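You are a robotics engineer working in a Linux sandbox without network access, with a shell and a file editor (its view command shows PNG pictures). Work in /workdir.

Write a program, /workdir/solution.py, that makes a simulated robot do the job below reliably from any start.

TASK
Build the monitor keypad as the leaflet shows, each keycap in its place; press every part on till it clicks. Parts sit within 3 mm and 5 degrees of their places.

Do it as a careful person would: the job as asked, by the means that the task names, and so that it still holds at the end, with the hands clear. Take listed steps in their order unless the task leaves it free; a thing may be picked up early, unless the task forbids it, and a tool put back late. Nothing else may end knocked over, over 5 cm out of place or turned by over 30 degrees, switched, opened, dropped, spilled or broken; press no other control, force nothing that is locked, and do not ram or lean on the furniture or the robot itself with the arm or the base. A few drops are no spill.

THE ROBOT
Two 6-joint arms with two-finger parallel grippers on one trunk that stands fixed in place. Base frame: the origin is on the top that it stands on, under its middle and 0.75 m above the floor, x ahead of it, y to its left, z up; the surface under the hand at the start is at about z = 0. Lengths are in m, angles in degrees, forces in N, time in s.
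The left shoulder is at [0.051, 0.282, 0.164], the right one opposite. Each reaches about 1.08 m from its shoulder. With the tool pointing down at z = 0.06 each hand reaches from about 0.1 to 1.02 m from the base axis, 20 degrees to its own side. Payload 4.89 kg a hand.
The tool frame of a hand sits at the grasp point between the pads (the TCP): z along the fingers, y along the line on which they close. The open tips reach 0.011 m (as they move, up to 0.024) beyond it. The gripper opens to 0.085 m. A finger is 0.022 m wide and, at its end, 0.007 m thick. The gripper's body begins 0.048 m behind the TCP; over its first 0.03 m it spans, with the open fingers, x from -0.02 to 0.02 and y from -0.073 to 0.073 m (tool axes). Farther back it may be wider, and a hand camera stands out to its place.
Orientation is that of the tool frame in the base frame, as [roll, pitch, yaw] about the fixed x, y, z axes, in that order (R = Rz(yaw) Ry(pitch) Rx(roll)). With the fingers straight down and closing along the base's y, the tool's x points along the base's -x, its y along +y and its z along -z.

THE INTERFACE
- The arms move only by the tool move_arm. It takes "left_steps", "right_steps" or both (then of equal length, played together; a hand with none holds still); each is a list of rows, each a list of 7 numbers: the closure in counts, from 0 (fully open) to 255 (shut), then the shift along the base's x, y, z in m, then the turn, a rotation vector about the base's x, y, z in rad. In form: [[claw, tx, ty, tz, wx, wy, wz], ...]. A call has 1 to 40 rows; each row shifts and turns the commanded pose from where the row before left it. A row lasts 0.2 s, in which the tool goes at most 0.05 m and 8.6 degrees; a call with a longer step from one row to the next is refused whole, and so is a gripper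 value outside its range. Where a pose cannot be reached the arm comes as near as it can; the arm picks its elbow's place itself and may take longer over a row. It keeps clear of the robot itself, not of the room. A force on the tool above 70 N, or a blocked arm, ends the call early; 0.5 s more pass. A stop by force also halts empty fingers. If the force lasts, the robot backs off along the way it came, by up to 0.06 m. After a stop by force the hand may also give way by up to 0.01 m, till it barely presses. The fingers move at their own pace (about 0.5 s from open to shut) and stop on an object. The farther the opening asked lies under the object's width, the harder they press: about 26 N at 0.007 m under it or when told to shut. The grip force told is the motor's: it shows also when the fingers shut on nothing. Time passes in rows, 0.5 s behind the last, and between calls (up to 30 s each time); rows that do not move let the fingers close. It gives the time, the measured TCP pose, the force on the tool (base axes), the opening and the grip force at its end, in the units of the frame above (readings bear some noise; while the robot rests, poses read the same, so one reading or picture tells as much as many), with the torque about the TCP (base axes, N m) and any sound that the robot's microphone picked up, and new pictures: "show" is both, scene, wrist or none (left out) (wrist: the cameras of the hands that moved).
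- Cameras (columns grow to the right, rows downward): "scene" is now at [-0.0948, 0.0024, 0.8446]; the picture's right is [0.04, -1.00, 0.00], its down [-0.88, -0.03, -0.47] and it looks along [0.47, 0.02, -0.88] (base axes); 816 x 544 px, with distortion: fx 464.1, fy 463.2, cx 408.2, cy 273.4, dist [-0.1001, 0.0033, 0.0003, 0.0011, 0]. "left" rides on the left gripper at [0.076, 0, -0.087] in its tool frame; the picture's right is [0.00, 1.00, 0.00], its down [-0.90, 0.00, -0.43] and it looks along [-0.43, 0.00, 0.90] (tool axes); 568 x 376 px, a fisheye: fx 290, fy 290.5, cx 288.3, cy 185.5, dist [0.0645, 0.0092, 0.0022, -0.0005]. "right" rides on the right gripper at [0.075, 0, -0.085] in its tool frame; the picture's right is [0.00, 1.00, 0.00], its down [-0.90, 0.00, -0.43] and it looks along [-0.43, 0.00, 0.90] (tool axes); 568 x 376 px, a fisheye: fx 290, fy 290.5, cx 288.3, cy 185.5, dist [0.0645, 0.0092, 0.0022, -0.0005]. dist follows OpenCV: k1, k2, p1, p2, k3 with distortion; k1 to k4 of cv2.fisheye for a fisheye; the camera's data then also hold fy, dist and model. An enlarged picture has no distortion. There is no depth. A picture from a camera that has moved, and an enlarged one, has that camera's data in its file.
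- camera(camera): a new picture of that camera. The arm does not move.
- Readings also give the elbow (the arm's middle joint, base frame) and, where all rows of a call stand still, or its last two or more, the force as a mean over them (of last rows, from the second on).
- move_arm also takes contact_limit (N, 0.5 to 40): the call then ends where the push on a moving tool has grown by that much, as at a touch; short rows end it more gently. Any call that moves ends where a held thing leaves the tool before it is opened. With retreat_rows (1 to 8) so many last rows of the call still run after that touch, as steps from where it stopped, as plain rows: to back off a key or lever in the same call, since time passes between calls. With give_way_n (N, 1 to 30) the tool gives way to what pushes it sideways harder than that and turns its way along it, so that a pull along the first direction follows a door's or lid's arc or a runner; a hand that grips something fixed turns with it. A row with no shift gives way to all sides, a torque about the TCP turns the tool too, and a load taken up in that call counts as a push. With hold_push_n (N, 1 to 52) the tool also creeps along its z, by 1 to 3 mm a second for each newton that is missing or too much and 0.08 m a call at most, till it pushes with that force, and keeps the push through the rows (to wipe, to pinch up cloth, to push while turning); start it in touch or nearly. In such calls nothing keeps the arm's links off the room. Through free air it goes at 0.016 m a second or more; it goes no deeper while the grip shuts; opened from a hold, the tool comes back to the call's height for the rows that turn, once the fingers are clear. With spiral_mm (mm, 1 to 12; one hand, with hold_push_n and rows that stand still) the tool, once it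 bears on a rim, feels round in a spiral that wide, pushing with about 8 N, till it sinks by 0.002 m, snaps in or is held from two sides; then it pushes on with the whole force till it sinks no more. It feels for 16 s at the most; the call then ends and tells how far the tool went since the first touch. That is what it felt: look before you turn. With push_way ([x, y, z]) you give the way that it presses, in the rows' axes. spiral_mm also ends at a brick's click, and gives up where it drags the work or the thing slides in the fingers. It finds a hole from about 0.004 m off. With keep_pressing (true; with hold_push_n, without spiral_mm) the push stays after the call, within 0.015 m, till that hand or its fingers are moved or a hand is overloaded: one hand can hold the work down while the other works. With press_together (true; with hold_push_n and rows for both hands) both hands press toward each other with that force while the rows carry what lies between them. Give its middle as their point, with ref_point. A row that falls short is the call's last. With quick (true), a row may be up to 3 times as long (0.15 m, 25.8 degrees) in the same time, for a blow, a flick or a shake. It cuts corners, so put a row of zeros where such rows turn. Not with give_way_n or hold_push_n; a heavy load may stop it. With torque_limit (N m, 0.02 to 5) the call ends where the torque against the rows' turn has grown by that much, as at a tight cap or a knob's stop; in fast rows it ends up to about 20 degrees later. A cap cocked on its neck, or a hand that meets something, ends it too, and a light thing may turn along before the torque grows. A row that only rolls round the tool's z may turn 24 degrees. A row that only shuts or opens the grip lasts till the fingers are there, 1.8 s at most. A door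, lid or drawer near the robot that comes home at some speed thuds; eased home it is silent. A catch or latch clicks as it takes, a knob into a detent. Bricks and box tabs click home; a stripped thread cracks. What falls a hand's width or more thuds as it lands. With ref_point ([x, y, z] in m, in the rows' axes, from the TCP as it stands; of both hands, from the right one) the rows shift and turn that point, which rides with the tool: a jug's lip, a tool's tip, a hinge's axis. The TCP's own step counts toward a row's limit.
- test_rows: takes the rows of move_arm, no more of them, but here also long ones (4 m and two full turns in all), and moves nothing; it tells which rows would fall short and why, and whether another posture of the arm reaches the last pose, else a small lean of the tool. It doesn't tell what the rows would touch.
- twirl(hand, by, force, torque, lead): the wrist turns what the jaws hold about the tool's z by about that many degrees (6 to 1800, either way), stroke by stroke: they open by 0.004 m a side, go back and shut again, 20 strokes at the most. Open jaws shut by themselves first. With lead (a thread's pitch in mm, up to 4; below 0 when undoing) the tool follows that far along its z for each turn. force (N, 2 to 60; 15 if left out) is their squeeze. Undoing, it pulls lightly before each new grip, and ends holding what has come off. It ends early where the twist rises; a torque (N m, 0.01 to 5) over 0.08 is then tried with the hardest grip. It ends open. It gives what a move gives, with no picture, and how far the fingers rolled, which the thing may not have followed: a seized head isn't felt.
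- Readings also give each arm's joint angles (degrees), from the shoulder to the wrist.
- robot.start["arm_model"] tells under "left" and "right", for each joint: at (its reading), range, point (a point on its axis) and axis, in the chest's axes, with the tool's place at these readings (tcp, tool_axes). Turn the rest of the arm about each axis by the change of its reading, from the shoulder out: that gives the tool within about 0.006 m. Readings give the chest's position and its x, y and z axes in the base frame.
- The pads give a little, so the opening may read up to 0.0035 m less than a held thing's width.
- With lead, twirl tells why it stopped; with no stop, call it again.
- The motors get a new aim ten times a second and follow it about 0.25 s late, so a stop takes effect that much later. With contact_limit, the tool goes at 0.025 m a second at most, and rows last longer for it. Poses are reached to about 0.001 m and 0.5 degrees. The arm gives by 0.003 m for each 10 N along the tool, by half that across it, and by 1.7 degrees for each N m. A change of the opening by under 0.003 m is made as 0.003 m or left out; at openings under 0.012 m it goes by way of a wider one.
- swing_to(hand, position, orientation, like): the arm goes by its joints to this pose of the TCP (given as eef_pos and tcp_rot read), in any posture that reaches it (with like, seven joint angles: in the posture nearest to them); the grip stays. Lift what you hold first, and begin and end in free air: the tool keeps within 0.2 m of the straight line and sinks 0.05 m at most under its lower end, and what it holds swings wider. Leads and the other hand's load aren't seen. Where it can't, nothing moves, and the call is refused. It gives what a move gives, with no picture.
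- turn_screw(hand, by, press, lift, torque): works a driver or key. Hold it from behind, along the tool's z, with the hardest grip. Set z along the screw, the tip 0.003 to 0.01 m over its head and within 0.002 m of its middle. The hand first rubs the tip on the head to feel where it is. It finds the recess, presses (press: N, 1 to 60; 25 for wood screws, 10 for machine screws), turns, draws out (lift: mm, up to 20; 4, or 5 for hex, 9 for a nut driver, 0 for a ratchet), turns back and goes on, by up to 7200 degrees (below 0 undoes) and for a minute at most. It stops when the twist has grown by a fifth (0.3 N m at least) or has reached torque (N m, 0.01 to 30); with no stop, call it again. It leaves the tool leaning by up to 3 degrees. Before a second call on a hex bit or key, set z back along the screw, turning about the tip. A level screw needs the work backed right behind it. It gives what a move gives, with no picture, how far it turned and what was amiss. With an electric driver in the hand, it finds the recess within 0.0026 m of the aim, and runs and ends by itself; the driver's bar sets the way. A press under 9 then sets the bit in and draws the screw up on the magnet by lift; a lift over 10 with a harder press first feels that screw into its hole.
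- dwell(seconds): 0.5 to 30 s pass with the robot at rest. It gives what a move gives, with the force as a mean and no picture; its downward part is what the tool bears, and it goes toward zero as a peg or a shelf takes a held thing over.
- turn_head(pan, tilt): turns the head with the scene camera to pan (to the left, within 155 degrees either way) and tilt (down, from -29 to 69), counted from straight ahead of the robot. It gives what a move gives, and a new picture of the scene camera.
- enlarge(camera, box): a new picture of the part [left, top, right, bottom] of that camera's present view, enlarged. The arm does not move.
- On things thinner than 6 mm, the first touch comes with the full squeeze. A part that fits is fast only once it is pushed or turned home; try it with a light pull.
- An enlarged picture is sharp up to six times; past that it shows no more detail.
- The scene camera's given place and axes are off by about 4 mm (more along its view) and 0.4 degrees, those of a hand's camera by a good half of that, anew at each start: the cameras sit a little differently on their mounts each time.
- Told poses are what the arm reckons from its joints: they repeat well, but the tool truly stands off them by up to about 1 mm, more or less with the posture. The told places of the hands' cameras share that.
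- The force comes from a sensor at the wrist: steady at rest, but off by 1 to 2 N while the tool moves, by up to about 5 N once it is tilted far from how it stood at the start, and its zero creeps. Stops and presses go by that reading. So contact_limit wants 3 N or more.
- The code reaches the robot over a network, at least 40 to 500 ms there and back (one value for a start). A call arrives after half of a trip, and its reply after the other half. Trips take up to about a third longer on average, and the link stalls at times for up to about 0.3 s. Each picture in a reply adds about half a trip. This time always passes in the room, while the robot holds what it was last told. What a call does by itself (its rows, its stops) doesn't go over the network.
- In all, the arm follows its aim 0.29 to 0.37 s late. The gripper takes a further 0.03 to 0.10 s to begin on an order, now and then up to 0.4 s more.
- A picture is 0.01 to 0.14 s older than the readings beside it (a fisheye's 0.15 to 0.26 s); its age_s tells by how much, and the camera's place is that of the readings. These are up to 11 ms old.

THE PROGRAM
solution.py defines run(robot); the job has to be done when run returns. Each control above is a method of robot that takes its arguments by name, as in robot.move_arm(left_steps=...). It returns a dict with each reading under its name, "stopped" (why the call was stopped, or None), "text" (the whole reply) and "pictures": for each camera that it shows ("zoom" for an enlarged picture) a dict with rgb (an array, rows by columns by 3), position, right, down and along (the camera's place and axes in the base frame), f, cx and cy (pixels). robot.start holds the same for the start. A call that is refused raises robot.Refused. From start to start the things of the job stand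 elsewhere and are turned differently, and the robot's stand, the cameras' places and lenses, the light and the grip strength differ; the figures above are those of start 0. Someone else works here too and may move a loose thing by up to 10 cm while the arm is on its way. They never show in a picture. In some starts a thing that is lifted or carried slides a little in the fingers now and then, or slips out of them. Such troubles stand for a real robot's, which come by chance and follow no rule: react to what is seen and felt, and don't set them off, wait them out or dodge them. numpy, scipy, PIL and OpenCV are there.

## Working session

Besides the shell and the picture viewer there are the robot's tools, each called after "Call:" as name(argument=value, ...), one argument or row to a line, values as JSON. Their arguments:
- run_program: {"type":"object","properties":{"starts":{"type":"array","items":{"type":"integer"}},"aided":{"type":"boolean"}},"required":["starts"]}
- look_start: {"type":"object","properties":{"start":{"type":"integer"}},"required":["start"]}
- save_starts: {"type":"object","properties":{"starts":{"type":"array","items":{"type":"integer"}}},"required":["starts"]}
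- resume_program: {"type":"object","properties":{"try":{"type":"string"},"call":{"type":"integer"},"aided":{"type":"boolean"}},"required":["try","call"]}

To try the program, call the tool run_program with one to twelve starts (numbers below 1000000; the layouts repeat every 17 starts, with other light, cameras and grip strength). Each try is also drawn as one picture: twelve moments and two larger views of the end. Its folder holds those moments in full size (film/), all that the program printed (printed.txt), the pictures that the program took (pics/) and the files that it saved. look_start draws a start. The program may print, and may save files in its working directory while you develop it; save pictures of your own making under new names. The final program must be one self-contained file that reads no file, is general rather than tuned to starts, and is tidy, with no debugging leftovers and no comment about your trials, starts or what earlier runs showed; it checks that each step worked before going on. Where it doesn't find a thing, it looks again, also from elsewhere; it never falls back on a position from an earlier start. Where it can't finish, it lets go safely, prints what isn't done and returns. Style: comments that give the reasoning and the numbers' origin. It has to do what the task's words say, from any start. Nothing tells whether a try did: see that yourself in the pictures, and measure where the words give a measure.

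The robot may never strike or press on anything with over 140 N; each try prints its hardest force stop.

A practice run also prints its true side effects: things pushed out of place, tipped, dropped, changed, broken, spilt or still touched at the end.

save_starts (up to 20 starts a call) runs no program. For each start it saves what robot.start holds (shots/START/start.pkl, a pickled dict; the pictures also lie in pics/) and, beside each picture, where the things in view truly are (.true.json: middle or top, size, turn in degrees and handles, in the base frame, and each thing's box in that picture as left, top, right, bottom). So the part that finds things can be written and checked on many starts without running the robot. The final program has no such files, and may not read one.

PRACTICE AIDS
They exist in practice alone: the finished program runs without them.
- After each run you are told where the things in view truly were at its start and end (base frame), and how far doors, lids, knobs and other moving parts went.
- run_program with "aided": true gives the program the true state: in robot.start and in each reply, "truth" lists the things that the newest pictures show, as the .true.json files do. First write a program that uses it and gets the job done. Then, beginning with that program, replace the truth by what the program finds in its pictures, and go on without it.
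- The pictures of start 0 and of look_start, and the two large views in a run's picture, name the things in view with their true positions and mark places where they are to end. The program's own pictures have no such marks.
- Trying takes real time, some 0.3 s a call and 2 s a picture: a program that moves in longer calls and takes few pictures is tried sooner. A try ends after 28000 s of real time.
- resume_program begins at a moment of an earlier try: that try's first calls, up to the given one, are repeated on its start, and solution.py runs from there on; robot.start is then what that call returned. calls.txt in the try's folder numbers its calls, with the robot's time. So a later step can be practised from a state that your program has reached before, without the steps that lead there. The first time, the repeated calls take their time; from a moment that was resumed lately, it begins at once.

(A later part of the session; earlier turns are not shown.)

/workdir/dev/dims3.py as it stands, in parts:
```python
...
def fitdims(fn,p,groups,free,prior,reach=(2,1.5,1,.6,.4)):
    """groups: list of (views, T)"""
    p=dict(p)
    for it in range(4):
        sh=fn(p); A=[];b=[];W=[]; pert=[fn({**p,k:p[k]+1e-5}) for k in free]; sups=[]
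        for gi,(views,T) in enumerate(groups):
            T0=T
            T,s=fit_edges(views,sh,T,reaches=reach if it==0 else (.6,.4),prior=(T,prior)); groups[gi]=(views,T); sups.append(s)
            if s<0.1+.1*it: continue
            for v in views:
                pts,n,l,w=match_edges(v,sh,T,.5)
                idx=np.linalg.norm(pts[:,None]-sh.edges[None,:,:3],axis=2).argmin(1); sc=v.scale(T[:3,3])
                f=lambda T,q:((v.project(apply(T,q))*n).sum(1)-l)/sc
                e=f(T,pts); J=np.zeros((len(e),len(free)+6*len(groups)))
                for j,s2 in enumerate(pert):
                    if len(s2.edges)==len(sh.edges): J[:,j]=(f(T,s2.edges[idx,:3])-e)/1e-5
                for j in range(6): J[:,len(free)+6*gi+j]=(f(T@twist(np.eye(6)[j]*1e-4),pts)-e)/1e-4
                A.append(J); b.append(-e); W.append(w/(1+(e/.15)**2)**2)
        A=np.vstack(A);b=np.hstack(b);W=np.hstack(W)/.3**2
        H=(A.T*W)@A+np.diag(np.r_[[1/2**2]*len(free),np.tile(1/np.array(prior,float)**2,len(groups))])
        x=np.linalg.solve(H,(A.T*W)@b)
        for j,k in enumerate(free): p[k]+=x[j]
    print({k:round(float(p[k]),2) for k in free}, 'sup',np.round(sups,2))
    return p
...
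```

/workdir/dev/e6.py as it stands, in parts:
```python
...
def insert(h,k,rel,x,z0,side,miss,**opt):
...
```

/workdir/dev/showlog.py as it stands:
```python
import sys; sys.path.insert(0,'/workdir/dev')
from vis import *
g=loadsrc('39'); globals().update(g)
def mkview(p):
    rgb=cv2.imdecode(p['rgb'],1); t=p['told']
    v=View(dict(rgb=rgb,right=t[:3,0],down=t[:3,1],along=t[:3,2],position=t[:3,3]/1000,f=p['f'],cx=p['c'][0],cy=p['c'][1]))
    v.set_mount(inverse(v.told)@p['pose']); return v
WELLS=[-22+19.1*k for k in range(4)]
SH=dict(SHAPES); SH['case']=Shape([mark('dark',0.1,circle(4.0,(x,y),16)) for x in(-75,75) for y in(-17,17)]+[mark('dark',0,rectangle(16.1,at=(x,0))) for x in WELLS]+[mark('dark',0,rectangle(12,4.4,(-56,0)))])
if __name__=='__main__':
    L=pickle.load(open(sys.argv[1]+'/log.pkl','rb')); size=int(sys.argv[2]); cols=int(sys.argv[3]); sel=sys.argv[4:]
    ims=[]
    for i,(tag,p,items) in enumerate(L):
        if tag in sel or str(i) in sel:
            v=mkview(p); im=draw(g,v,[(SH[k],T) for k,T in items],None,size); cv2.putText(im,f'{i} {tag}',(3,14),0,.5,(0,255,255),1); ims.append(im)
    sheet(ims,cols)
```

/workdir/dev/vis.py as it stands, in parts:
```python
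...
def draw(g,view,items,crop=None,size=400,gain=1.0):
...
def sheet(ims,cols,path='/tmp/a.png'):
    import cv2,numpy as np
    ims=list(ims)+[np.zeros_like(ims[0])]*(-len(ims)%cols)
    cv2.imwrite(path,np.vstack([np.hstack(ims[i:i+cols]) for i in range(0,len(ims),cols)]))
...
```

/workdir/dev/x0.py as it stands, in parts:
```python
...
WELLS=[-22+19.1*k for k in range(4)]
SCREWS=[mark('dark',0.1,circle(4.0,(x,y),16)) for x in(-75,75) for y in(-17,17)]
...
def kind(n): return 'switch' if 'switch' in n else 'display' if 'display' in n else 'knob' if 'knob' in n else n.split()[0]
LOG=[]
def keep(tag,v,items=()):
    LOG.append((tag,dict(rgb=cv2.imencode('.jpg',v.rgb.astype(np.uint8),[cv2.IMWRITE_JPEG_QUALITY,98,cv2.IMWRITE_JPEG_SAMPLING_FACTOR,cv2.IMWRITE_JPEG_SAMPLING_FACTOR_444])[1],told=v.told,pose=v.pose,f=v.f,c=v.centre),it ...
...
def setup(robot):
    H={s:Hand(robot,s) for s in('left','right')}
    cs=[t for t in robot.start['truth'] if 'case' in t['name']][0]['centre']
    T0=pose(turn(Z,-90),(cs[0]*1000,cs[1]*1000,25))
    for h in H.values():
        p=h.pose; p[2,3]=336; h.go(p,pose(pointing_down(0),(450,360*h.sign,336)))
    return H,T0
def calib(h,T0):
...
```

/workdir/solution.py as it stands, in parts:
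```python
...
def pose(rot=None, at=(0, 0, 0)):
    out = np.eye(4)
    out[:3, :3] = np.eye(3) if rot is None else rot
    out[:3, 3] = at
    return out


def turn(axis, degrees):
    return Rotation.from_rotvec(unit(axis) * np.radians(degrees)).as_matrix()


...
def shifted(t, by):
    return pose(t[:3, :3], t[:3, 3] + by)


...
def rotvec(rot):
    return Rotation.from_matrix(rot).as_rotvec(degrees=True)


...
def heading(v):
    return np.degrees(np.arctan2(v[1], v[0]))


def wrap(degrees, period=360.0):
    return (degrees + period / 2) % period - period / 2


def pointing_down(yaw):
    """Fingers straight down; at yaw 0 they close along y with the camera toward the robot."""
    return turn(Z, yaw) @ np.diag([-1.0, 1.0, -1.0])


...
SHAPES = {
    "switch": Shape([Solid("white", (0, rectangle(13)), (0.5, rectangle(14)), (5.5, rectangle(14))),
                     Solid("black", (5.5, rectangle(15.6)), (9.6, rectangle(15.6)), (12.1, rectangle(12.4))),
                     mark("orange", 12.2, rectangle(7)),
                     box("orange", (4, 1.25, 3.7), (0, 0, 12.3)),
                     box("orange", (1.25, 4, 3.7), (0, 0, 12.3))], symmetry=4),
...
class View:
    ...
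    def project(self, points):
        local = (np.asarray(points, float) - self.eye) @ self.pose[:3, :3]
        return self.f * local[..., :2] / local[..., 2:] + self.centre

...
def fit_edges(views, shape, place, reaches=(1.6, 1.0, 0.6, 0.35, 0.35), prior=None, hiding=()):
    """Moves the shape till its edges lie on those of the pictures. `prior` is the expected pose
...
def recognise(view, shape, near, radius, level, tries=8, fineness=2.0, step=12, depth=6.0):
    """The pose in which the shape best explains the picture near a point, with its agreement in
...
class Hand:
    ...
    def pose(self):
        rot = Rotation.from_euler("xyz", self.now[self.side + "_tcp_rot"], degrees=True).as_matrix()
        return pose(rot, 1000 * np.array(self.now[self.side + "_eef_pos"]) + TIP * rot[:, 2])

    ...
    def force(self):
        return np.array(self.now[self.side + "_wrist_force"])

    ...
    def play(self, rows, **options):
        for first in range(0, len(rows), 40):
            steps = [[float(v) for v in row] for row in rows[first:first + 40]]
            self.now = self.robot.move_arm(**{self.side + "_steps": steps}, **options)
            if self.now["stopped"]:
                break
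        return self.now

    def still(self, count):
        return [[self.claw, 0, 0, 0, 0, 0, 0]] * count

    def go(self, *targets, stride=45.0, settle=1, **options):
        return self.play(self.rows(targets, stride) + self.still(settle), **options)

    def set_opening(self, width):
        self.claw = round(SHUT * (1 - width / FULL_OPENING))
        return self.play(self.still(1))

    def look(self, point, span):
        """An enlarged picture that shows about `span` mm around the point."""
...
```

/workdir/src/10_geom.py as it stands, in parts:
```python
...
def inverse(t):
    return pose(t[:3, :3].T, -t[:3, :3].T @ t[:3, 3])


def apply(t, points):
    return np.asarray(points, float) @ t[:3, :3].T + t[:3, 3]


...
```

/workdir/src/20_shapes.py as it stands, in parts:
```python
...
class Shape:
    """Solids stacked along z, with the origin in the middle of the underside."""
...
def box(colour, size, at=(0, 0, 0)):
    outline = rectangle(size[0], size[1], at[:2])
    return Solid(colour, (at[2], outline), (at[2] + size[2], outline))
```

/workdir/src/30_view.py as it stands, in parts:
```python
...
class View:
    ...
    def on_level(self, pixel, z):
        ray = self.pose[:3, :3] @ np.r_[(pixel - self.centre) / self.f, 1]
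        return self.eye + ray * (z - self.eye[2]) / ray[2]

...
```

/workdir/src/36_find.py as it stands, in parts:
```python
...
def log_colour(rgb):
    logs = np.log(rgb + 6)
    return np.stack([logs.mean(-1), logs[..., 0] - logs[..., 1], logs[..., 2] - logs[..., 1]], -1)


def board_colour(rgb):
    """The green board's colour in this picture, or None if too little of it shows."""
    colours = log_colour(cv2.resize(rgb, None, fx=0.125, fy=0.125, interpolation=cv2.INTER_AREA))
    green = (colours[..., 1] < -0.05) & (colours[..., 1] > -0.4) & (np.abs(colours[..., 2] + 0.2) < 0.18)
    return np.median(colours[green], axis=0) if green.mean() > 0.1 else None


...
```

```bash
cd /workdir && for s in 0 2; do echo == $s; sed -E "s/'stopped in row [0-9]+ \([a-z]+ hand\)': .*//; s/; the commanded pose[^']*'//; s/stopped in row [0-9]+ \([a-z]+ hand\): //" runs/009_start$s/printed.txt | grep -v -E "later|eased|open t" | cut -c1-250 | head -52; done
```

```text
== 0
left [ 1.17 -2.19 -1.77 -0.18 -0.12 -0.07  1.07 -0.59 -0.   -0.   -0.   -0.1 ] 0.14512249375951178
switch h 6.5 open 24 side 0 ask 0 -> z 13.9 f 0.1 y err 0.30 w 15.6
   in hand [-0.12  0.    6.89] [-0.52 -0.31  5.23] 0.49 rot(tool) [-7.15  0.36 -1.25] w 15.6
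   case moved [-0.11 -0.23  0.  ] 1.00
   off [0.11 0.44 1.67]
   part [ 0.31  0.39 -4.93]  t=66.7 [327.94  16.58  25.3 ] F [-3.6  8.7 25.1] w 15.6 {'heard': 'snap'}
switch h 6.5 open 24 side 0 ask 0 -> z 13.6 f 0.5 y err -0.18 w 15.6
   in hand [-0.64  0.    6.59] [-0.97 -0.24  6.75] 0.52 rot(tool) [-0.28 -2.06 -0.69] w 15.6
   case moved [ 0.38 -0.06 -0.  ] 1.00
   off [1.38 1.9  1.15]
   part [-0.03  0.96 -4.56]  t=97.9 [327.77  -1.76  27.22] F [ 1.1 -1.   1.1] w 15.6 {'stopped': 'it sank and bears again, or is held from two sides, 'the left tool went since the first touch': [-0.0017, -0.0017, -0.0024], 
switch h 6.5 open 24 side 0 ask 0 -> z 13.3 f 0.1 y err -0.29 w 15.6
   in hand [-0.33  0.    6.19] [0.14 0.6  5.23] 0.76 rot(tool) [ 0.22  0.72 -0.37] w 15.6
   case moved [-0.49 -0.4   0.01] 1.00
   off [2.   0.27 2.16]
   part [-0.05 -0.18 -4.94]  t=125.1 [327.7 -23.   25.3] F [ 1.6 -0.8  2. ] w 15.6 {'stopped': 'it sank and bears again, or is held from two sides, 'the left tool went since the first touch': [-0.0027, -0.0003, -0.0048], 'heard': 'snap', 
switch h 6.5 open 24 side 0 ask 0 -> z 13.4 f 0.3 y err -0.96 w 15.6
   in hand [0.12 0.   6.52] [0.88 0.47 5.14] 0.73 rot(tool) [-0.09  1.07  0.4 ] w 15.6
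   case moved [0.17 0.35 0.01] 1.00
   off [ 0.14 -0.48  1.45]
   part [ 0.94  0.62 -5.05]  t=154.8 [328.7 -40.2  25.1] F [-0.4  0.1  1.5] w 15.6 {'stopped': 'it sank and bears again, or is held from two sides, 'the left tool went since the first touch': [0.0006, 0.0012, -0.005], 'heard': 'snap', 
right [ -2.84  -0.35 -10.87   0.58   0.04   0.03  -0.45  -0.21  -0.    -0.    -0.     0.31] 0.1486041507618715
yellow h 0.3 open 33 side 0 ask 0 -> z 7.2 f -0.1 y err -0.45 w 18.4
   in hand [-0.2   0.    0.19] [-0.5  -0.28 -1.77] 0.70 rot(tool) [ 7.66  1.62 -0.06] w 18.4
yellow h -1.5 open 33 side 0 ask 0 -> z 6.1 f 1.6 y err 0.05 w 18.0
   in hand [-0.54  0.   -0.11] [ 0.08  0.01 -0.12] 0.72 rot(tool) [-0.69  2.43 -0.6 ] w 18.0
yellow h -1.5 open 24 side 0 ask 0 -> z 6.9 f 0.5 y err -0.23 w 18.0
   in hand [-0.02  0.    0.09] [ 0.07 -0.13 -0.11] 0.74 rot(tool) [ 0.14  2.82 -0.5 ] w 18.0
yellow h -1.5 open 24 side 1.5 ask 0 -> z 6.9 f 0.4 y err -1.64 w 18.4
   in hand [-0.02  0.    0.19] [-0.34 -0.32 -2.09] 0.60 rot(tool) [8.74 1.61 0.01] w 18.4
yellow h 1 open 24 side 0 ask 0 -> z 8.2 f 0.6 y err 0.58 w 18.0
   in hand [-0.32  0.    1.09] [-0.36 -0.33 -0.29] 0.69 rot(tool) [-5.59  2.9  -0.12] w 18.0
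yellow h 1 open 24 side 1.5 ask 0 -> z 7.3 f -0.2 y err -1.30 w 18.0
   in hand [0.83 0.   0.3 ] [ 0.43 -0.21 -1.02] 0.70 rot(tool) [-0.15  2.96 -0.15] w 18.0
yellow h 0.3 open 33 side 3 ask 0 -> z 7.4 f 0.1 y err -2.95 w 18.4
   in hand [0.16 0.   0.29] [0.15 0.29 0.16] 0.34 rot(tool) [-7.5  -0.64  0.05] w 18.4
yellow h 0.3 open 24 side 1.5 ask 17 -> z 8.0 f 0.0 y err -1.31 w 18.0
   in hand [-0.19  0.    0.89] [-0.21 -0.05 -0.62] 0.71 rot(tool) [2.94 1.69 0.03] w 18.0
yellow h -1.5 open 24 side 0 ask 17 -> z 6.7 f 0.5 y err -0.16 w 18.0
   in hand [ 0.34  0.   -0.11] [ 0.18  0.   -0.21] 0.71 rot(tool) [-0.83  2.79 -0.83] w 18.0
yellow h -1.5 open 26 side 0 ask 0 -> z 6.6 f 0.5 y err 0.18 w 18.0
   in hand [-1.5  0.  -0.1] [-2.42 -0.09 -1.7 ] 0.58 rot(tool) [-5.07  0.49 -0.33] w 18.0
   case moved [ 0.15 -0.31  0.01] 1.00
   off [ 0.35 -0.01  1.3 ]
   part [-0.14 -1.35 -8.87]  t=340.2 [327.79  18.24  25.01] F [0.1 0.  1.2] w 18.0 {'stopped': 'it sank and bears again, or is held from two sides, 'the right tool went since the first touch': [-0.0004, -0.002, -0.0059], 'heard': 'snap', 
blue h -1.5 open 26 side 0 ask 0 -> z 6.5 f 3.0 y err 0.10 w 18.0
   in hand [-2.09  0.   -0.1 ] [-1.55 -0.14 -1.29] 0.61 rot(tool) [-1.86  1.56 -0.82] w 18.0
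   case moved [-0.91 -0.99  0.01] 0.78
   off [0.94 0.44 1.47]
   part [-0.93  1.75 -0.39]  t=372.5 [326.29   0.33  33.82] F [ 1.6 -1.3 -0.5] w 18.0 {'stopped': 'it sank and bears again, or is held from two sides, 'the right tool went since the first touch': [-0.0027, 0.0014, -0.0013], 'heard': 'snap', 
knob h 3 open 26 side 0 ask 0 -> z 10.2 f 0.1 y err -0.11 w 19.599999999999998
   in hand [-2.1   0.    3.18] [-1.97  0.04  3.19] 0.16 rot(tool) [-7.85  0.31 -0.03] w 0.0
== 2
left [-0.04  1.13  3.72 -0.31 -0.24 -0.06 -0.88  0.78 -0.    0.   -0.   -0.13] 0.14497264080936417
switch h 6.5 open 24 side 0 ask 0 -> z 12.6 f 0.0 y err 0.15 w 15.7
   in hand [0.46 0.   5.59] [1.64 0.8  6.66] 0.52 rot(tool) [4.18 0.48 0.21] w 15.7
   case moved [ 0.19  0.07 -0.01] 1.00
   off [0.34 0.49 1.86]
   part [-0.61 -0.81 -6.25]  t=75.5 [377.6  15.5  25.4] F [-8.7  1.3 24.3] w 15.7 {}
switch h 6.5 open 24 side 0 ask 0 -> z 12.8 f 0.2 y err -0.26 w 15.7
   in hand [-0.43  0.    5.69] [0.36 0.52 7.05] 0.47 rot(tool) [ 4.42 -0.68  0.58] w 15.7
   case moved [0.33 0.26 0.01] 1.00
   off [1.08 1.8  1.85]
   part [-1.96 -1.36 -5.21]  t=112.7 [376.72  -2.86  26.82] F [ 0.8 -0.6  0. ] w 15.7 {'stopped': 'it sank and bears again, or is held from two sides, 'the left tool went since the first touch': [-0.0033, -0.0038, -0.0064], 
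switch h 6.5 open 24 side 0 ask 0 -> z 13.8 f 0.5 y err 0.08 w 15.7
   in hand [-0.18  0.    6.78] [ 0.75 -0.59  6.04] 0.77 rot(tool) [-0.5   0.53 -0.07] w 15.7
   case moved [-0.92 -0.19 -0.  ] 0.16
   off [ 2.49 -0.48  2.86]
   part [-0.43  0.26 -2.04]  t=148.3 [377.24 -19.21  29.  ] F [ 1.4 -0.7  1.1] w 15.7 {'stopped': 'it sank and bears again, or is held from two sides, 'the left tool went since the first touch': [-0.0031, 0.0006, -0.0039], 
switch h 6.5 open 24 side 0 ask 0 -> z 13.3 f 0.2 y err 0.02 w 15.7
   in hand [-0.52  0.    6.2 ] [ 0.01 -0.82  5.56] 0.77 rot(tool) [ 2.08  0.77 -0.41] w 15.7
   case moved [-0.59  0.46 -0.  ] 1.00
   off [ 0.57 -0.14  2.35]
   part [ 0.61 -3.19 -2.66]  t=181.7 [377.51 -42.01  27.9 ] F [ 1.  -1.7  2.4] w 15.7 {'stopped': 'it sank and bears again, or is held from two sides, 'the left tool went since the first touch': [0.0003, -0.0028, -0.005], 
right [-0.34 -0.21 -0.91  0.03 -0.07 -0.03 -0.32  0.54 -0.   -0.   -0.   -0.91] 0.17202608141383993
yellow h 0.3 open 33 side 0 ask 0 -> z 7.3 f 0.5 y err -0.03 w 17.9
   in hand [-0.01  0.    0.39] [ 0.36 -0.25  0.52] 0.74 rot(tool) [0.11 2.55 0.83] w 17.9
yellow h -1.5 open 33 side 0 ask 0 -> z 6.3 f 0.5 y err -0.31 w 17.9
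   in hand [0.06 0.   0.2 ] [ 0.7  -0.11  0.16] 0.72 rot(tool) [-1.29  2.57  1.09] w 17.9
yellow h -1.5 open 24 side 0 ask 0 -> z 7.0 f 0.9 y err 0.33 w 18.5
   in hand [-0.03  0.    0.19] [-0.51 -0.05 -0.88] 0.70 rot(tool) [-7.2   0.46  0.29] w 18.5
yellow h -1.5 open 24 side 1.5 ask 0 -> z 7.0 f 0.4 y err -1.35 w 18.5
   in hand [-0.02  0.    0.19] [-0.38 -0.41 -1.57] 0.64 rot(tool) [4.45 1.71 0.46] w 18.5
yellow h 1 open 24 side 0 ask 0 -> z 7.8 f 1.0 y err -0.11 w 17.9
   in hand [0.09 0.   0.79] [ 0.17 -0.23  0.42] 0.67 rot(tool) [2.97 1.66 0.56] w 17.9
yellow h 1 open 24 side 1.5 ask 0 -> z 7.4 f -0.2 y err -1.23 w 18.5
   in hand [-0.69  0.    0.4 ] [-0.77 -0.45 -1.35] 0.65 rot(tool) [3.66 2.28 0.42] w 18.5
yellow h 0.3 open 33 side 3 ask 0 -> z 7.5 f 0.2 y err -3.17 w 18.5
   in hand [0.05 0.   0.48] [ 0.    0.16 -1.54] 0.32 rot(tool) [-7.89 -0.35 -0.96] w 18.5
yellow h 0.3 open 24 side 1.5 ask 17 -> z 7.8 f -0.2 y err -1.40 w 18.5
   in hand [0.32 0.   0.69] [-0.19 -0.49 -0.91] 0.57 rot(tool) [10.57  1.49  0.67] w 18.5
yellow h -1.5 open 24 side 0 ask 17 -> z 7.2 f 1.2 y err -0.64 w 17.9
   in hand [-0.1   0.    0.49] [ 1.04 -0.07 -0.27] 0.71 rot(tool) [-0.34  2.74 -0.02] w 17.9
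yellow h -1.5 open 26 side 0 ask 0 -> z 6.9 f 0.7 y err -0.78 w 17.9
   in hand [-2.75  0.    0.37] [-1.57 -0.15 -0.54] 0.58 rot(tool) [0.4  2.28 0.75] w 17.9
   case moved [-0.65  0.05 -0.01] 1.00
   off [0.03 0.16 3.65]
   part [-0.21  0.93 -9.47]  t=385.3 [378.19  19.88  25.5 ] F [0.5 1.4 2. ] w 17.9 {'stopped': 'it sank and bears again, or is held from two sides, 'the right tool went since the first touch': [-0.0003, 0.0006, -0.0132], 'heard': 'snap, snap', 
blue h -1.5 open 26 side 0 ask 0 -> z 6.8 f 1.2 y err -0.05 w 18.5
   in hand [-2.13  0.   -0.02] [-2.76  0.52 -0.14] 0.62 rot(tool) [-7.66  0.66  0.49] w 18.5
   case moved [ 0.27 -0.37 -0.  ] 1.00
   off [1.27 0.05 2.26]
   part [ 0.16 -1.85 -5.61]  t=419.9 [377.89  -1.17  29.81] F [-0.4  0.5  0.6] w 17.9 {'stopped': 'it sank and bears again, or is held from two sides, 'the right tool went since the first touch': [-0.0012, -0.0026, -0.0078], 'heard': 'snap, snap', 
knob h 3 open 26 side 0 ask 0 -> z 10.2 f 0.2 y err 0.13 w 19.599999999999998
   in hand [-1.91  0.    3.1 ] [-1.6  -0.57  3.86] 0.49 rot(tool) [-1.29 -0.13  0.36] w 19.599999999999998
```

```bash
cd /workdir && ls runs/009_start0 runs/009_start0/film && grep -n "heard" runs/009_start*/printed.txt | sed -E "s/.*(start[0-9]).*t=([0-9.]+).*'heard': '([a-z, ]+)'.*/\1 \2 \3/"; python3 dev/showlog.py runs/009_start0 340 4 fix; cp /tmp/a.png /tmp/fix.png;  python3 dev/showlog.py runs/009_start2 230 6 hand
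```

```text
runs/009_start0:
calls.txt
film
film.png
log.pkl
pics
printed.txt
solution.py

runs/009_start0/film:
00_0s.png
01_28s.png
02_51s.png
03_76s.png
04_106s.png
05_126s.png
06_164s.png
07_193s.png
08_241s.png
09_299s.png
10_349s.png
11_419s.png
start0 66.7 snap
start0 125.1 snap
start0 154.8 snap
start0 340.2 snap
start0 372.5 snap
start2 385.3 snap, snap
start2 419.9 snap, snap
start2 448.1 snap
```

View /tmp/a.png

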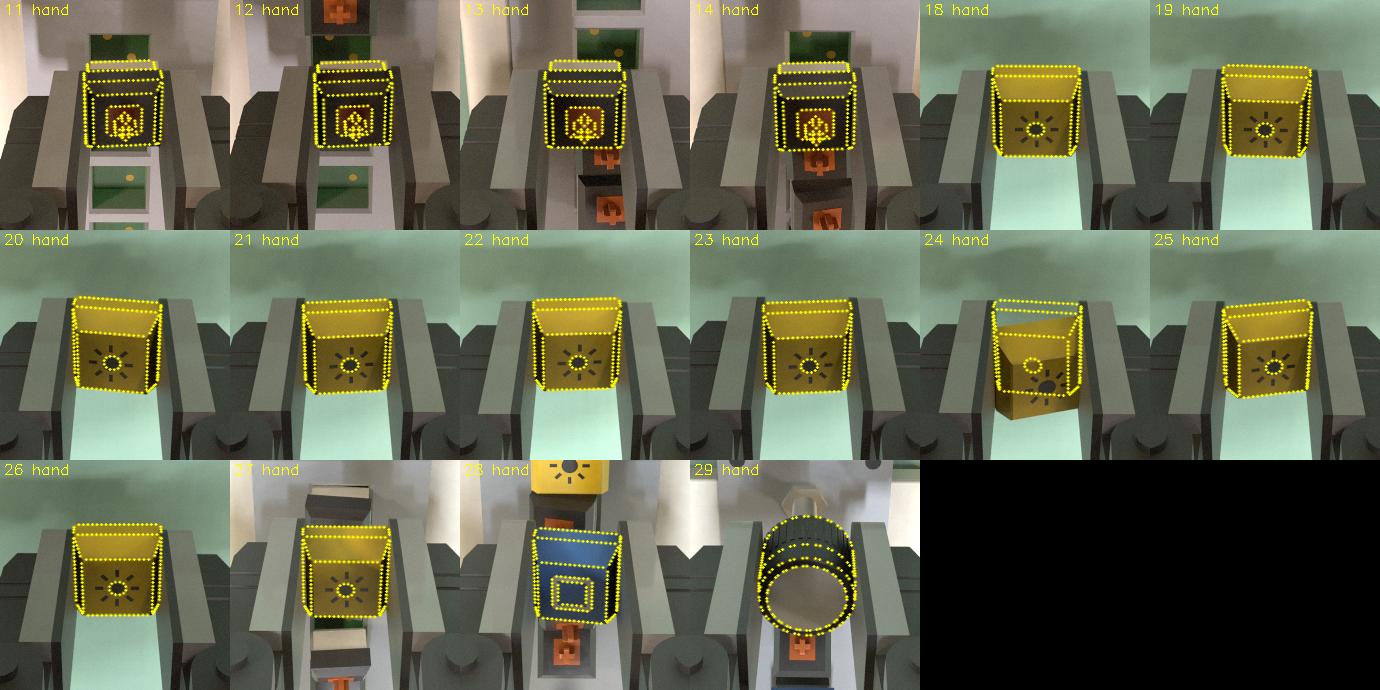

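View /tmp/fix.png

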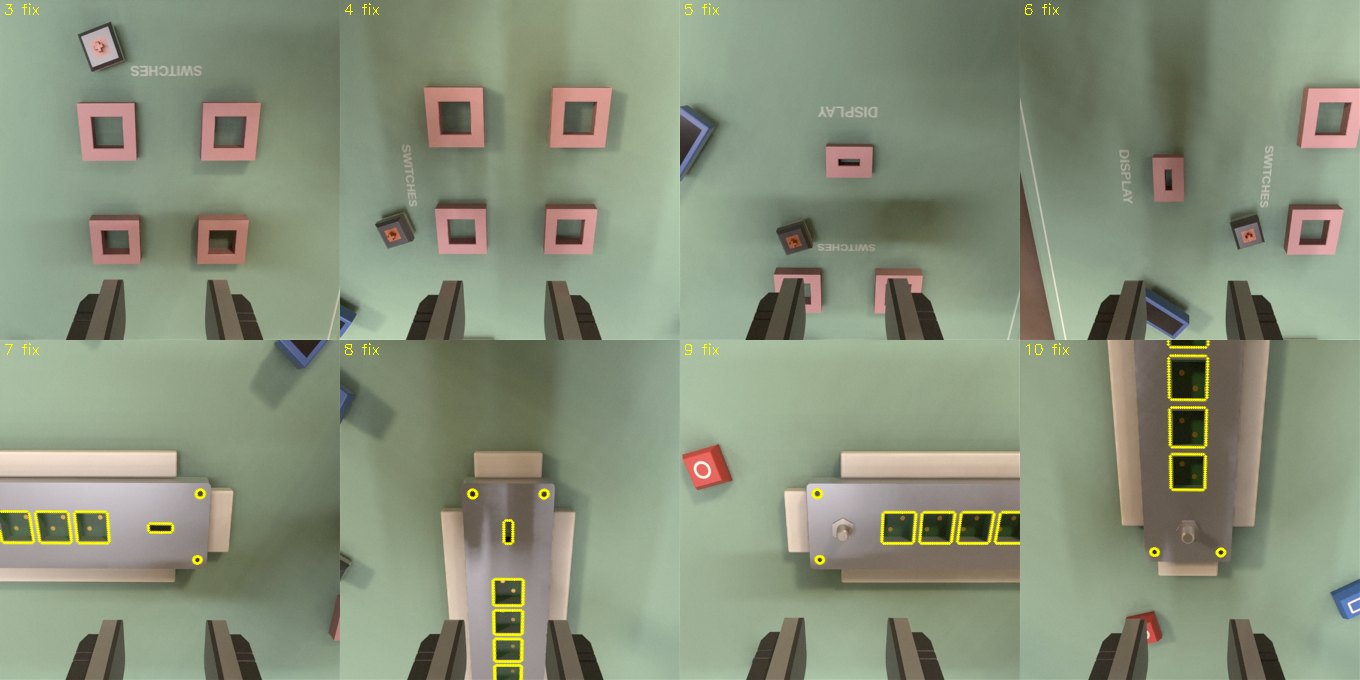

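```bash
cd /workdir && cat > dev/t3.py <<'EOF'
import sys; sys.path.insert(0,'/workdir/dev')
from dims3 import fitdims
from showlog import *
np.set_printoptions(precision=2, suppress=True, linewidth=200)
R=rectangle
ims=[]
for run in('009_start0','009_start2'):
    L=pickle.load(open(f'runs/{run}/log.pkl','rb')); V={i:mkview(L[i][1]) for i in range(3,11)}; T=L[3][2][0][1]
    # pink blobs back-projected at several heights
    for i in (3,4,5,6):
        v=V[i]; c=log_colour(cv2.GaussianBlur(v.rgb,(0,0),1))-board_colour(v.rgb); m=np.uint8((c[...,1]>0.38)&(c[...,1]<0.7)&(c[...,2]>0))
        n,lab,stats,cen=cv2.connectedComponentsWithStats(m)
        for j in range(1,n):
            if stats[j,4]>1500:
                pts=np.argwhere(lab==j)[:,::-1]; W=np.array([apply(inverse(T),v.on_level(p,11)) for p in cv2.convexHull(np.int32(pts))[:,0]])
                print(run,i,(W.min(0)+W.max(0))[:2]/2,np.ptp(W,axis=0)[:2])
L=pickle.load(open(f'runs/009_start0/log.pkl','rb')); V={i:mkview(L[i][1]) for i in range(3,11)}; T=L[3][2][0][1]
def nest(p): return Shape([box('c',(p['l'],p['t'],p['h']),(0,s*(p['y']+p['t']/2),-18)) for s in(-1,1)]+[box('c',(p['t'],p['e'],p['h']),(s*(p['x']+p['t']/2),0,-18)) for s in(-1,1)]+[box('g',(160,44,18),(0,0,-18))],pitch=1.513)
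G=[([V[i] for i in(7,8,9,10)],T)]
p=fitdims(nest,dict(l=128,t=10,h=12,y=22.7,x=80.7,e=31),G,['l','t','h','y','x','e'],[.01]*6)
ims+=[draw(g,V[i],[(nest(p),T)],None,450) for i in(7,8)]
pickle.dump(p,open('/tmp/p.pkl','wb'))
sheet(ims,2)
EOF
python3 dev/t3.py
```

```text
009_start0 3 [-174.52    0.49] [28.45 28.08]
009_start0 3 [-235.45    0.53] [28.55 28.34]
009_start0 3 [-174.3    60.66] [28.27 30.21]
009_start0 3 [-235.38   62.09] [28.1  28.43]
009_start0 4 [-234.49   -0.94] [28.13 28.54]
009_start0 4 [-234.65   60.21] [28.1  28.32]
009_start0 4 [-174.21   -0.92] [29.73 28.1 ]
009_start0 4 [-174.28   59.94] [30.11 28.55]
009_start0 5 [-205.08  -79.87] [24.08 16.98]
009_start0 5 [-174.35    0.52] [28.4  31.99]
009_start0 5 [-235.34    0.57] [28.45 31.96]
009_start0 6 [-234.43    0.42] [28.08 30.3 ]
009_start0 6 [-203.94  -80.47] [24.09 16.2 ]
009_start0 6 [-174.41    0.36] [29.96 29.5 ]
009_start0 6 [-151.3  -165.75] [56.66 12.78]
009_start2 3 [-174.71   -0.07] [28.4  27.61]
009_start2 3 [-235.56    0.04] [28.5  27.86]
009_start2 3 [-174.53   60.39] [28.42 30.2 ]
009_start2 3 [-235.44   60.82] [28.6  29.82]
009_start2 4 [-234.48   -0.86] [28.15 28.54]
009_start2 4 [-234.45   60.27] [27.9  28.26]
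009_start2 4 [-174.11   -0.87] [30.17 28.25]
009_start2 4 [-174.24   59.98] [30.16 28.55]
009_start2 5 [-204.94  -80.04] [23.96 16.71]
009_start2 5 [-174.32    0.48] [28.57 31.45]
009_start2 5 [-235.26    1.72] [28.49 28.99]
009_start2 6 [-234.29   -0.47] [27.61 28.88]
009_start2 6 [-204.13  -80.53] [24.9  16.08]
009_start2 6 [-146.27 -167.49] [100.53  16.76]
009_start2 6 [-174.11    0.09] [30.02 29.61]Traceback (most recent call last):
  File "/workdir/dev/t3.py", line 20, in <module>
    p=fitdims(nest,dict(l=128,t=10,h=12,y=22.7,x=80.7,e=31),G,['l','t','h','y','x','e'],[.01]*6)
  File "/workdir/dev/dims3.py", line 22, in fitdims
    A=np.vstack(A);b=np.hstack(b);W=np.hstack(W)/.3**2
    return _nx.concatenate(arrs, 0, dtype=dtype, casting=casting)
           ~~~~~~~~~~~~~~~^^^^^^^^^^^^^^^^^^^^^^^^^^^^^^^^^^^^^^^
ValueError: need at least one array to concatenate
```

View /tmp/a.png

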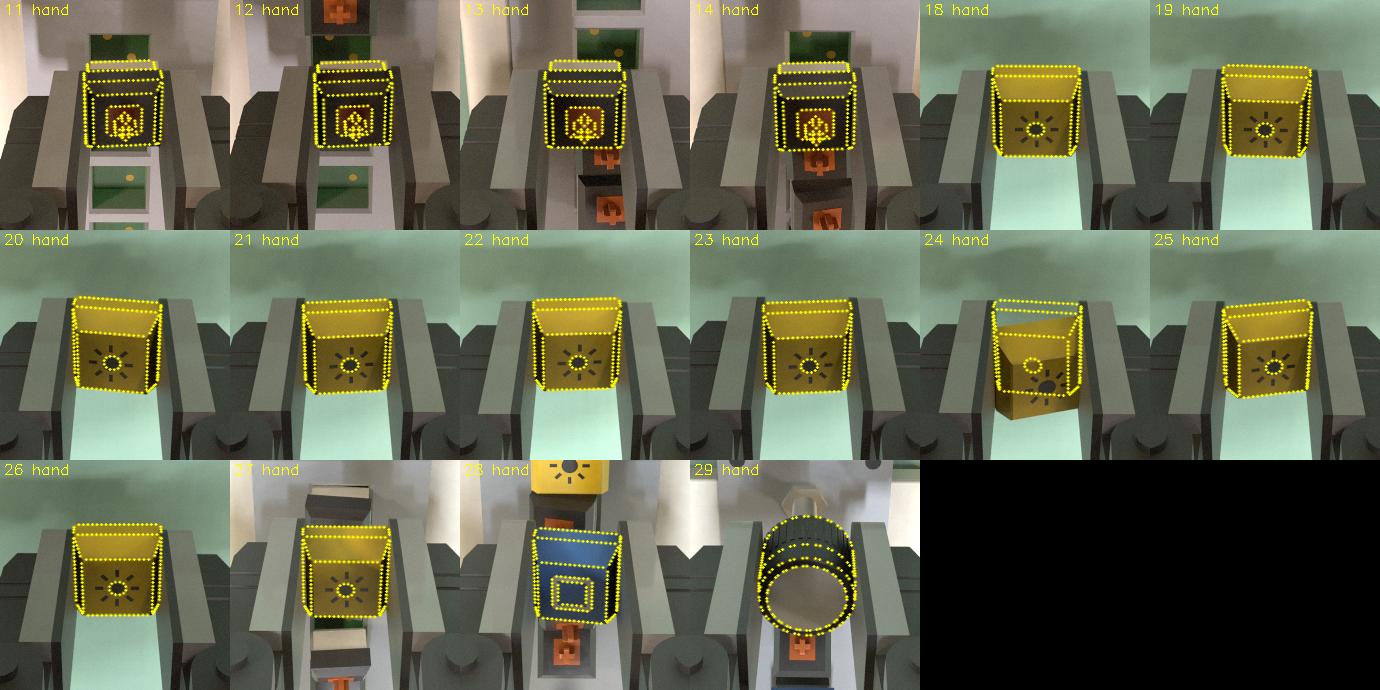

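```bash
cd /workdir && sed -i 's/if s<0.1+.1\*it: continue/if s<0.02: continue/' dev/dims3.py && cat > dev/t3.py <<'EOF'
import sys; sys.path.insert(0,'/workdir/dev')
from dims3 import fitdims
from showlog import *
np.set_printoptions(precision=2, suppress=True, linewidth=200)
R=rectangle
ims=[]
L=pickle.load(open(f'runs/009_start0/log.pkl','rb')); V={i:mkview(L[i][1]) for i in range(3,11)}; T=L[3][2][0][1]
def nest(p): return Shape([box('c',(p['l'],p['t'],p['h']),(0,s*(p['y']+p['t']/2),-18)) for s in(-1,1)]+[box('c',(p['t'],p['e'],p['h']),(s*(p['x']+p['t']/2),0,-18)) for s in(-1,1)]+[box('g',(160,44,18),(0,0,-18))],pitch=1.513)
G=[([V[i] for i in(7,8,9,10)],T)]
p=fitdims(nest,dict(l=128,t=10,h=12,y=22.7,x=80.7,e=31),G,['l','t','h','y','x','e'],[.01]*6)
ims+=[draw(g,V[i],[(nest(p),T)],None,450) for i in(7,8)]
def hold(p): return Shape([box('c',(p['w'],p['w'],p['h']),(x,y,-18)) for x in(-175,-235) for y in(0,60)],pitch=1.513)
G=[([V[i] for i in(3,4)],T)]
p=fitdims(hold,dict(w=28,h=7),G,['w','h'],[1,1,.01,.01,.01,.3]); ims+=[draw(g,V[3],[(hold(p),G[0][1])],None,450)]
sheet(ims,3)
EOF
python3 dev/t3.py
```

```text
{'l': 127.54, 't': 9.81, 'h': 12.43, 'y': 22.76, 'x': 80.62, 'e': 30.31} sup [0.32]
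{'w': 27.56, 'h': 8.12} sup [0.32]
```

View /tmp/a.png

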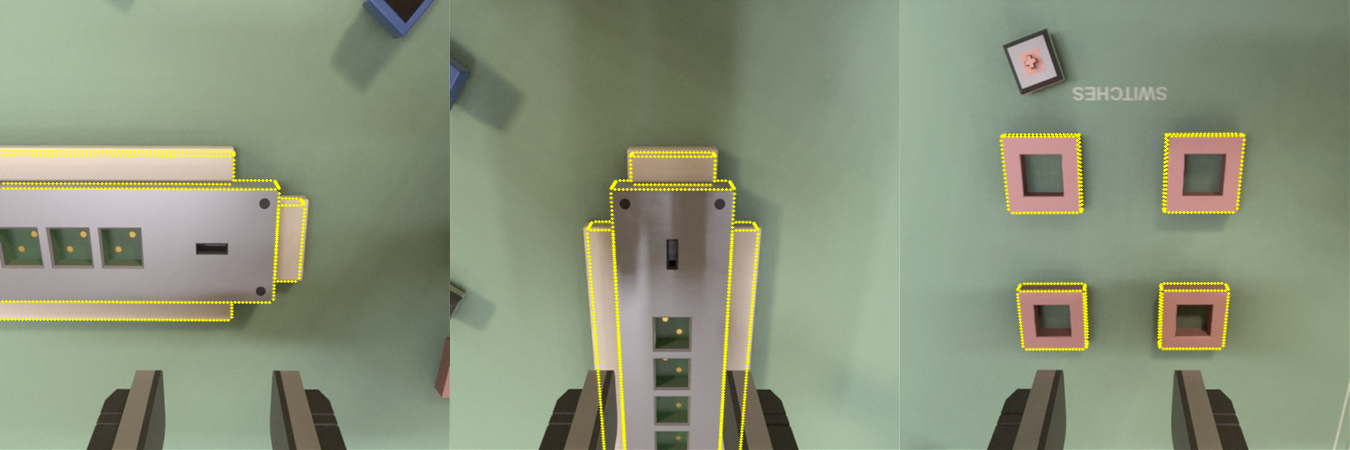

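```bash
cd /workdir && cat > dev/e7.py <<'EOF'
SC=Shape(SCREWS)
def locate(h,k,c,radius=12):
    sh=SHAPES[k]; up=h.pose; up[2,3]=max(up[2,3],61)
    h.go(up,pose(pointing_down(0),(c[0]-10,c[1],61)),settle=2)
    v=h.look(c,70); v.board=h.board
    a,e,P=recognise(v,sh,c,radius,7)
    if a<0.3: return None
    P=pose(turn(Z,heading(P[:3,0])),v.on_level(v.project(apply(P,sh.middle)),7+sh.middle[2])-sh.middle)
    P,e=fit_edges([v],sh,P,prior=(P,[5,5,.2,.1,.1,5])); return P
def inhand(h,k,rel):
    sh=SHAPES[k]; P=h.pose@rel; v=h.look(apply(P,sh.middle),48); best=None; hp=v.told@inverse(h.camera)
    for roll in (0,-8,8):
      for dz in (0,-1.5,1.5):
        Q=hp@pose(at=(0,0,dz))@pose(at=rel[:3,3])@pose(turn(X,roll))@pose(rel[:3,:3])
        r=fit_edges([v],sh,Q,(1.6,1,.6,.5),prior=(Q,[2,2,1.5,5,5,5]))
        if best is None or r[1]>best[1]: best=r
    P2,e=best; keep('hand',v,[(k,P2)])
    r=inverse(hp)@P2; print('   in hand',rel[:3,3],r[:3,3],'%.2f'%e,'rot(tool)',rotvec(r[:3,:3]@rel[:3,:3].T),'w %.1f'%h.width,'drift',hp[:3,3]-h.pose[:3,3])
    return r
def nudge(h,d,still=1,**k): h.play([[h.claw,*(np.array(d)/1000),0,0,0]]+h.still(still),**k)
def align(h,G,show=True):
    out=[]
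    for i in range(8):
        e=G[:3,3]-h.pose[:3,3]; out.append(np.round(e,1).tolist())
        if np.abs(e[:2]).max()<0.16 and abs(e[2])<0.4: break
        nudge(h,e)
    if show: print('   align',out)
def grab(h,k,P,height,opening,side=0,off=0,again=1):
    yaw=wrap(heading(P[:3,0]),180 if k=='display' else 90) if k!='knob' else 0
    R=pointing_down(yaw); G=pose(R,np.r_[P[:2,3],7+height]+off*R[:,0]+side*R[:,1])
    h.claw=round(255*(1-opening/85.2))
    h.go(shifted(G,20*Z),settle=2); h.go(shifted(G,3*Z),stride=5,contact_limit=3,settle=0); h.go(G,stride=1,contact_limit=3)
    if height>0: align(h,G,False)
    z=h.pose[2,3]; f=h.force[2]
    err=(inverse(h.pose)@P)[:3,3]
    h.set_opening(0); w=[h.width]
    if h.width>10:
      for i in range(again):
        h.set_opening(h.width+3.5); w.append(h.width); h.set_opening(0); w.append(h.width)
    print(k,'h',height,'side',side,'-> z %.1f f %.1f'%(z,f),'y err %.2f'%err[1],'w',np.round(w,1))
    rel=inverse(h.pose)@P; rel[1,3]=0; G=h.pose
    h.go(shifted(G,30*Z),stride=20,settle=2)
    return rel,G
def tell(h,c):
    r=h.robot.camera(camera=h.side)
    for t in r['truth']:
        if np.hypot(*(1000*np.array(t['centre'][:2])-c[:2]))<6 and 'case' not in t['name'] and 'board' not in t['name']: print('   truth',t['name'],t['centre'],t['tilt'],t['foot_top_z'])
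def press(h,ref,limit,stop=True,step=0.6,floor=-99):
    out=[]; f0=h.force
    for i in range(45):
        f=h.force-f0; side=np.where(np.abs(f[:2])>1,0.08*f[:2],0)
        nudge(h,[*side,-step],2); f=h.force-f0
        out.append('%.1f:%.0f(%.0f,%.0f)%s'%(h.pose[2,3]-ref,f[2],f[0],f[1],' '+h.now['heard'].upper() if h.now.get('heard') else ''))
        if f[2]>limit or (stop and h.now.get('heard')) or h.pose[2,3]-ref<floor: break
    print('   press',' '.join(out)); return bool(h.now.get('heard'))
def unload(h):
    for i in range(4):
        if h.force[2]<2: break
        nudge(h,[0,0,0.3*h.force[2]])
    print('   unloaded z %.1f'%h.pose[2,3],h.force)
TOP={'switch':10.5,'display':9.1,'knob':17.6}
def insert(h,k,rel,x,z0,seat,side,miss=(0,0),early=False,over=False):
    R=pointing_down(-90*side)
    def aim(rel,z): return pose(R,apply(h.case,[x,0,z0])-R@rel[:3,3]+[miss[0],miss[1],z])
    h.go(aim(rel,35),aim(rel,10),settle=2); rel=inhand(h,k,rel)
    v=h.look(apply(h.case,[-75*side,0,0]),70); T,s=fit_edges([v],SC,h.case,(2.5,1.6,1,.6,.4,.4),prior=(h.case,[3,3,.2,.05,.05,.5])); print('   case moved',apply(T,[x,0,0])-apply(h.case,[x,0,0]),'%.2f'%s); h.case=T
    h.go(aim(rel,4),stride=6); align(h,aim(rel,1.5))
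    ref=aim(rel,seat-z0)[2,3]
    snap=press(h,ref,6 if early else 24,floor=-2.5); unload(h)
    h.set_opening(25); h.go(shifted(h.pose,18*Z),settle=2); S=apply(h.case,[x,0,seat]); tell(h,S)
    if over or not snap:
        h.set_opening(0); top=25+TOP.get(k,16.3); h.go(pose(R,np.r_[S[:2],top+6])); align(h,pose(R,np.r_[S[:2],top+3]),False)
        press(h,top,30,stop=not over,floor=-5); unload(h); h.go(shifted(h.pose,18*Z),settle=2); h.set_opening(25); tell(h,S)
    keep('after',h.look(S,60))
def run(robot):
  try:
    H,T0=setup(robot)
    def where(k): return [1000*np.array(t['centre']) for t in robot.start['truth'] if kind(t['name'])==k and 'cloth' not in t['name']]
    h=H['left']; h.case=calib(h,T0)
    for d in ([0,0,20],[30,30,0],[0,-30,-20]):
        G=shifted(h.pose,d); h.go(G,settle=0); o=[h.pose[:3,3]-G[:3,3]]
        for i in range(4): h.play(h.still(1)); o.append(h.pose[:3,3]-G[:3,3])
        print('settle',np.round(o,1).tolist())
    n=0
    for c in where('switch'):
        P=locate(h,'switch',c)
        if P is None: continue
        rel,G=grab(h,'switch',P,6.5,24,off=0)
        if h.width<10: continue
        insert(h,'switch',rel,WELLS[n],0,-5.5,1 if n<2 else -1,[(0,0),(0,0),(.8,0),(0,0)][n],early=n==1,over=n==3); n+=1
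    P=locate(h,'display',where('display')[0])
    if P is not None:
        rel,G=grab(h,'display',P,7,24)
        if h.width>10: insert(h,'display',rel,-56,0,-5.5,1)
    h.go(pose(pointing_down(0),(350,250,176)),pose(pointing_down(0),(450,360,336)))
    h=H['right']; h.case=calib(h,T0)
    c=where('yellow')[0]
    for side,again in((1.5,1),(-1.5,1),(1,2),(-1,2),(0.5,1),(-.5,1)):
        P=locate(h,'yellow',c)
        if P is None: break
        c=P[:3,3]+[0,0,5]
        rel,G=grab(h,'yellow',P,-1.5,24,side,0,again); inhand(h,'yellow',rel)
        h.go(shifted(G,3*Z)); h.go(G,stride=1,contact_limit=3); h.set_opening(26)
    for k,x,z0,seat,side in(('yellow',WELLS[0],10.5,6.7,1),('blue',WELLS[1],10.5,6.7,1),('green',WELLS[2],10.5,6.7,-1),('knob',63,12,1.9,-1)):
        P=locate(h,k,c if k=='yellow' else where(k)[0])
        if P is None: continue
        rel,G=grab(h,k,P,3 if k=='knob' else -1.5,26,off=-2*side)
        if h.width>10: insert(h,k,rel,x,z0,seat,side,early=k=='blue')
  finally:
    pickle.dump(LOG,open('log.pkl','wb'))
EOF
cat src/*.py dev/x0.py dev/e7.py > solution.py && python3 -c "import solution"
```

```text
(no output)
```

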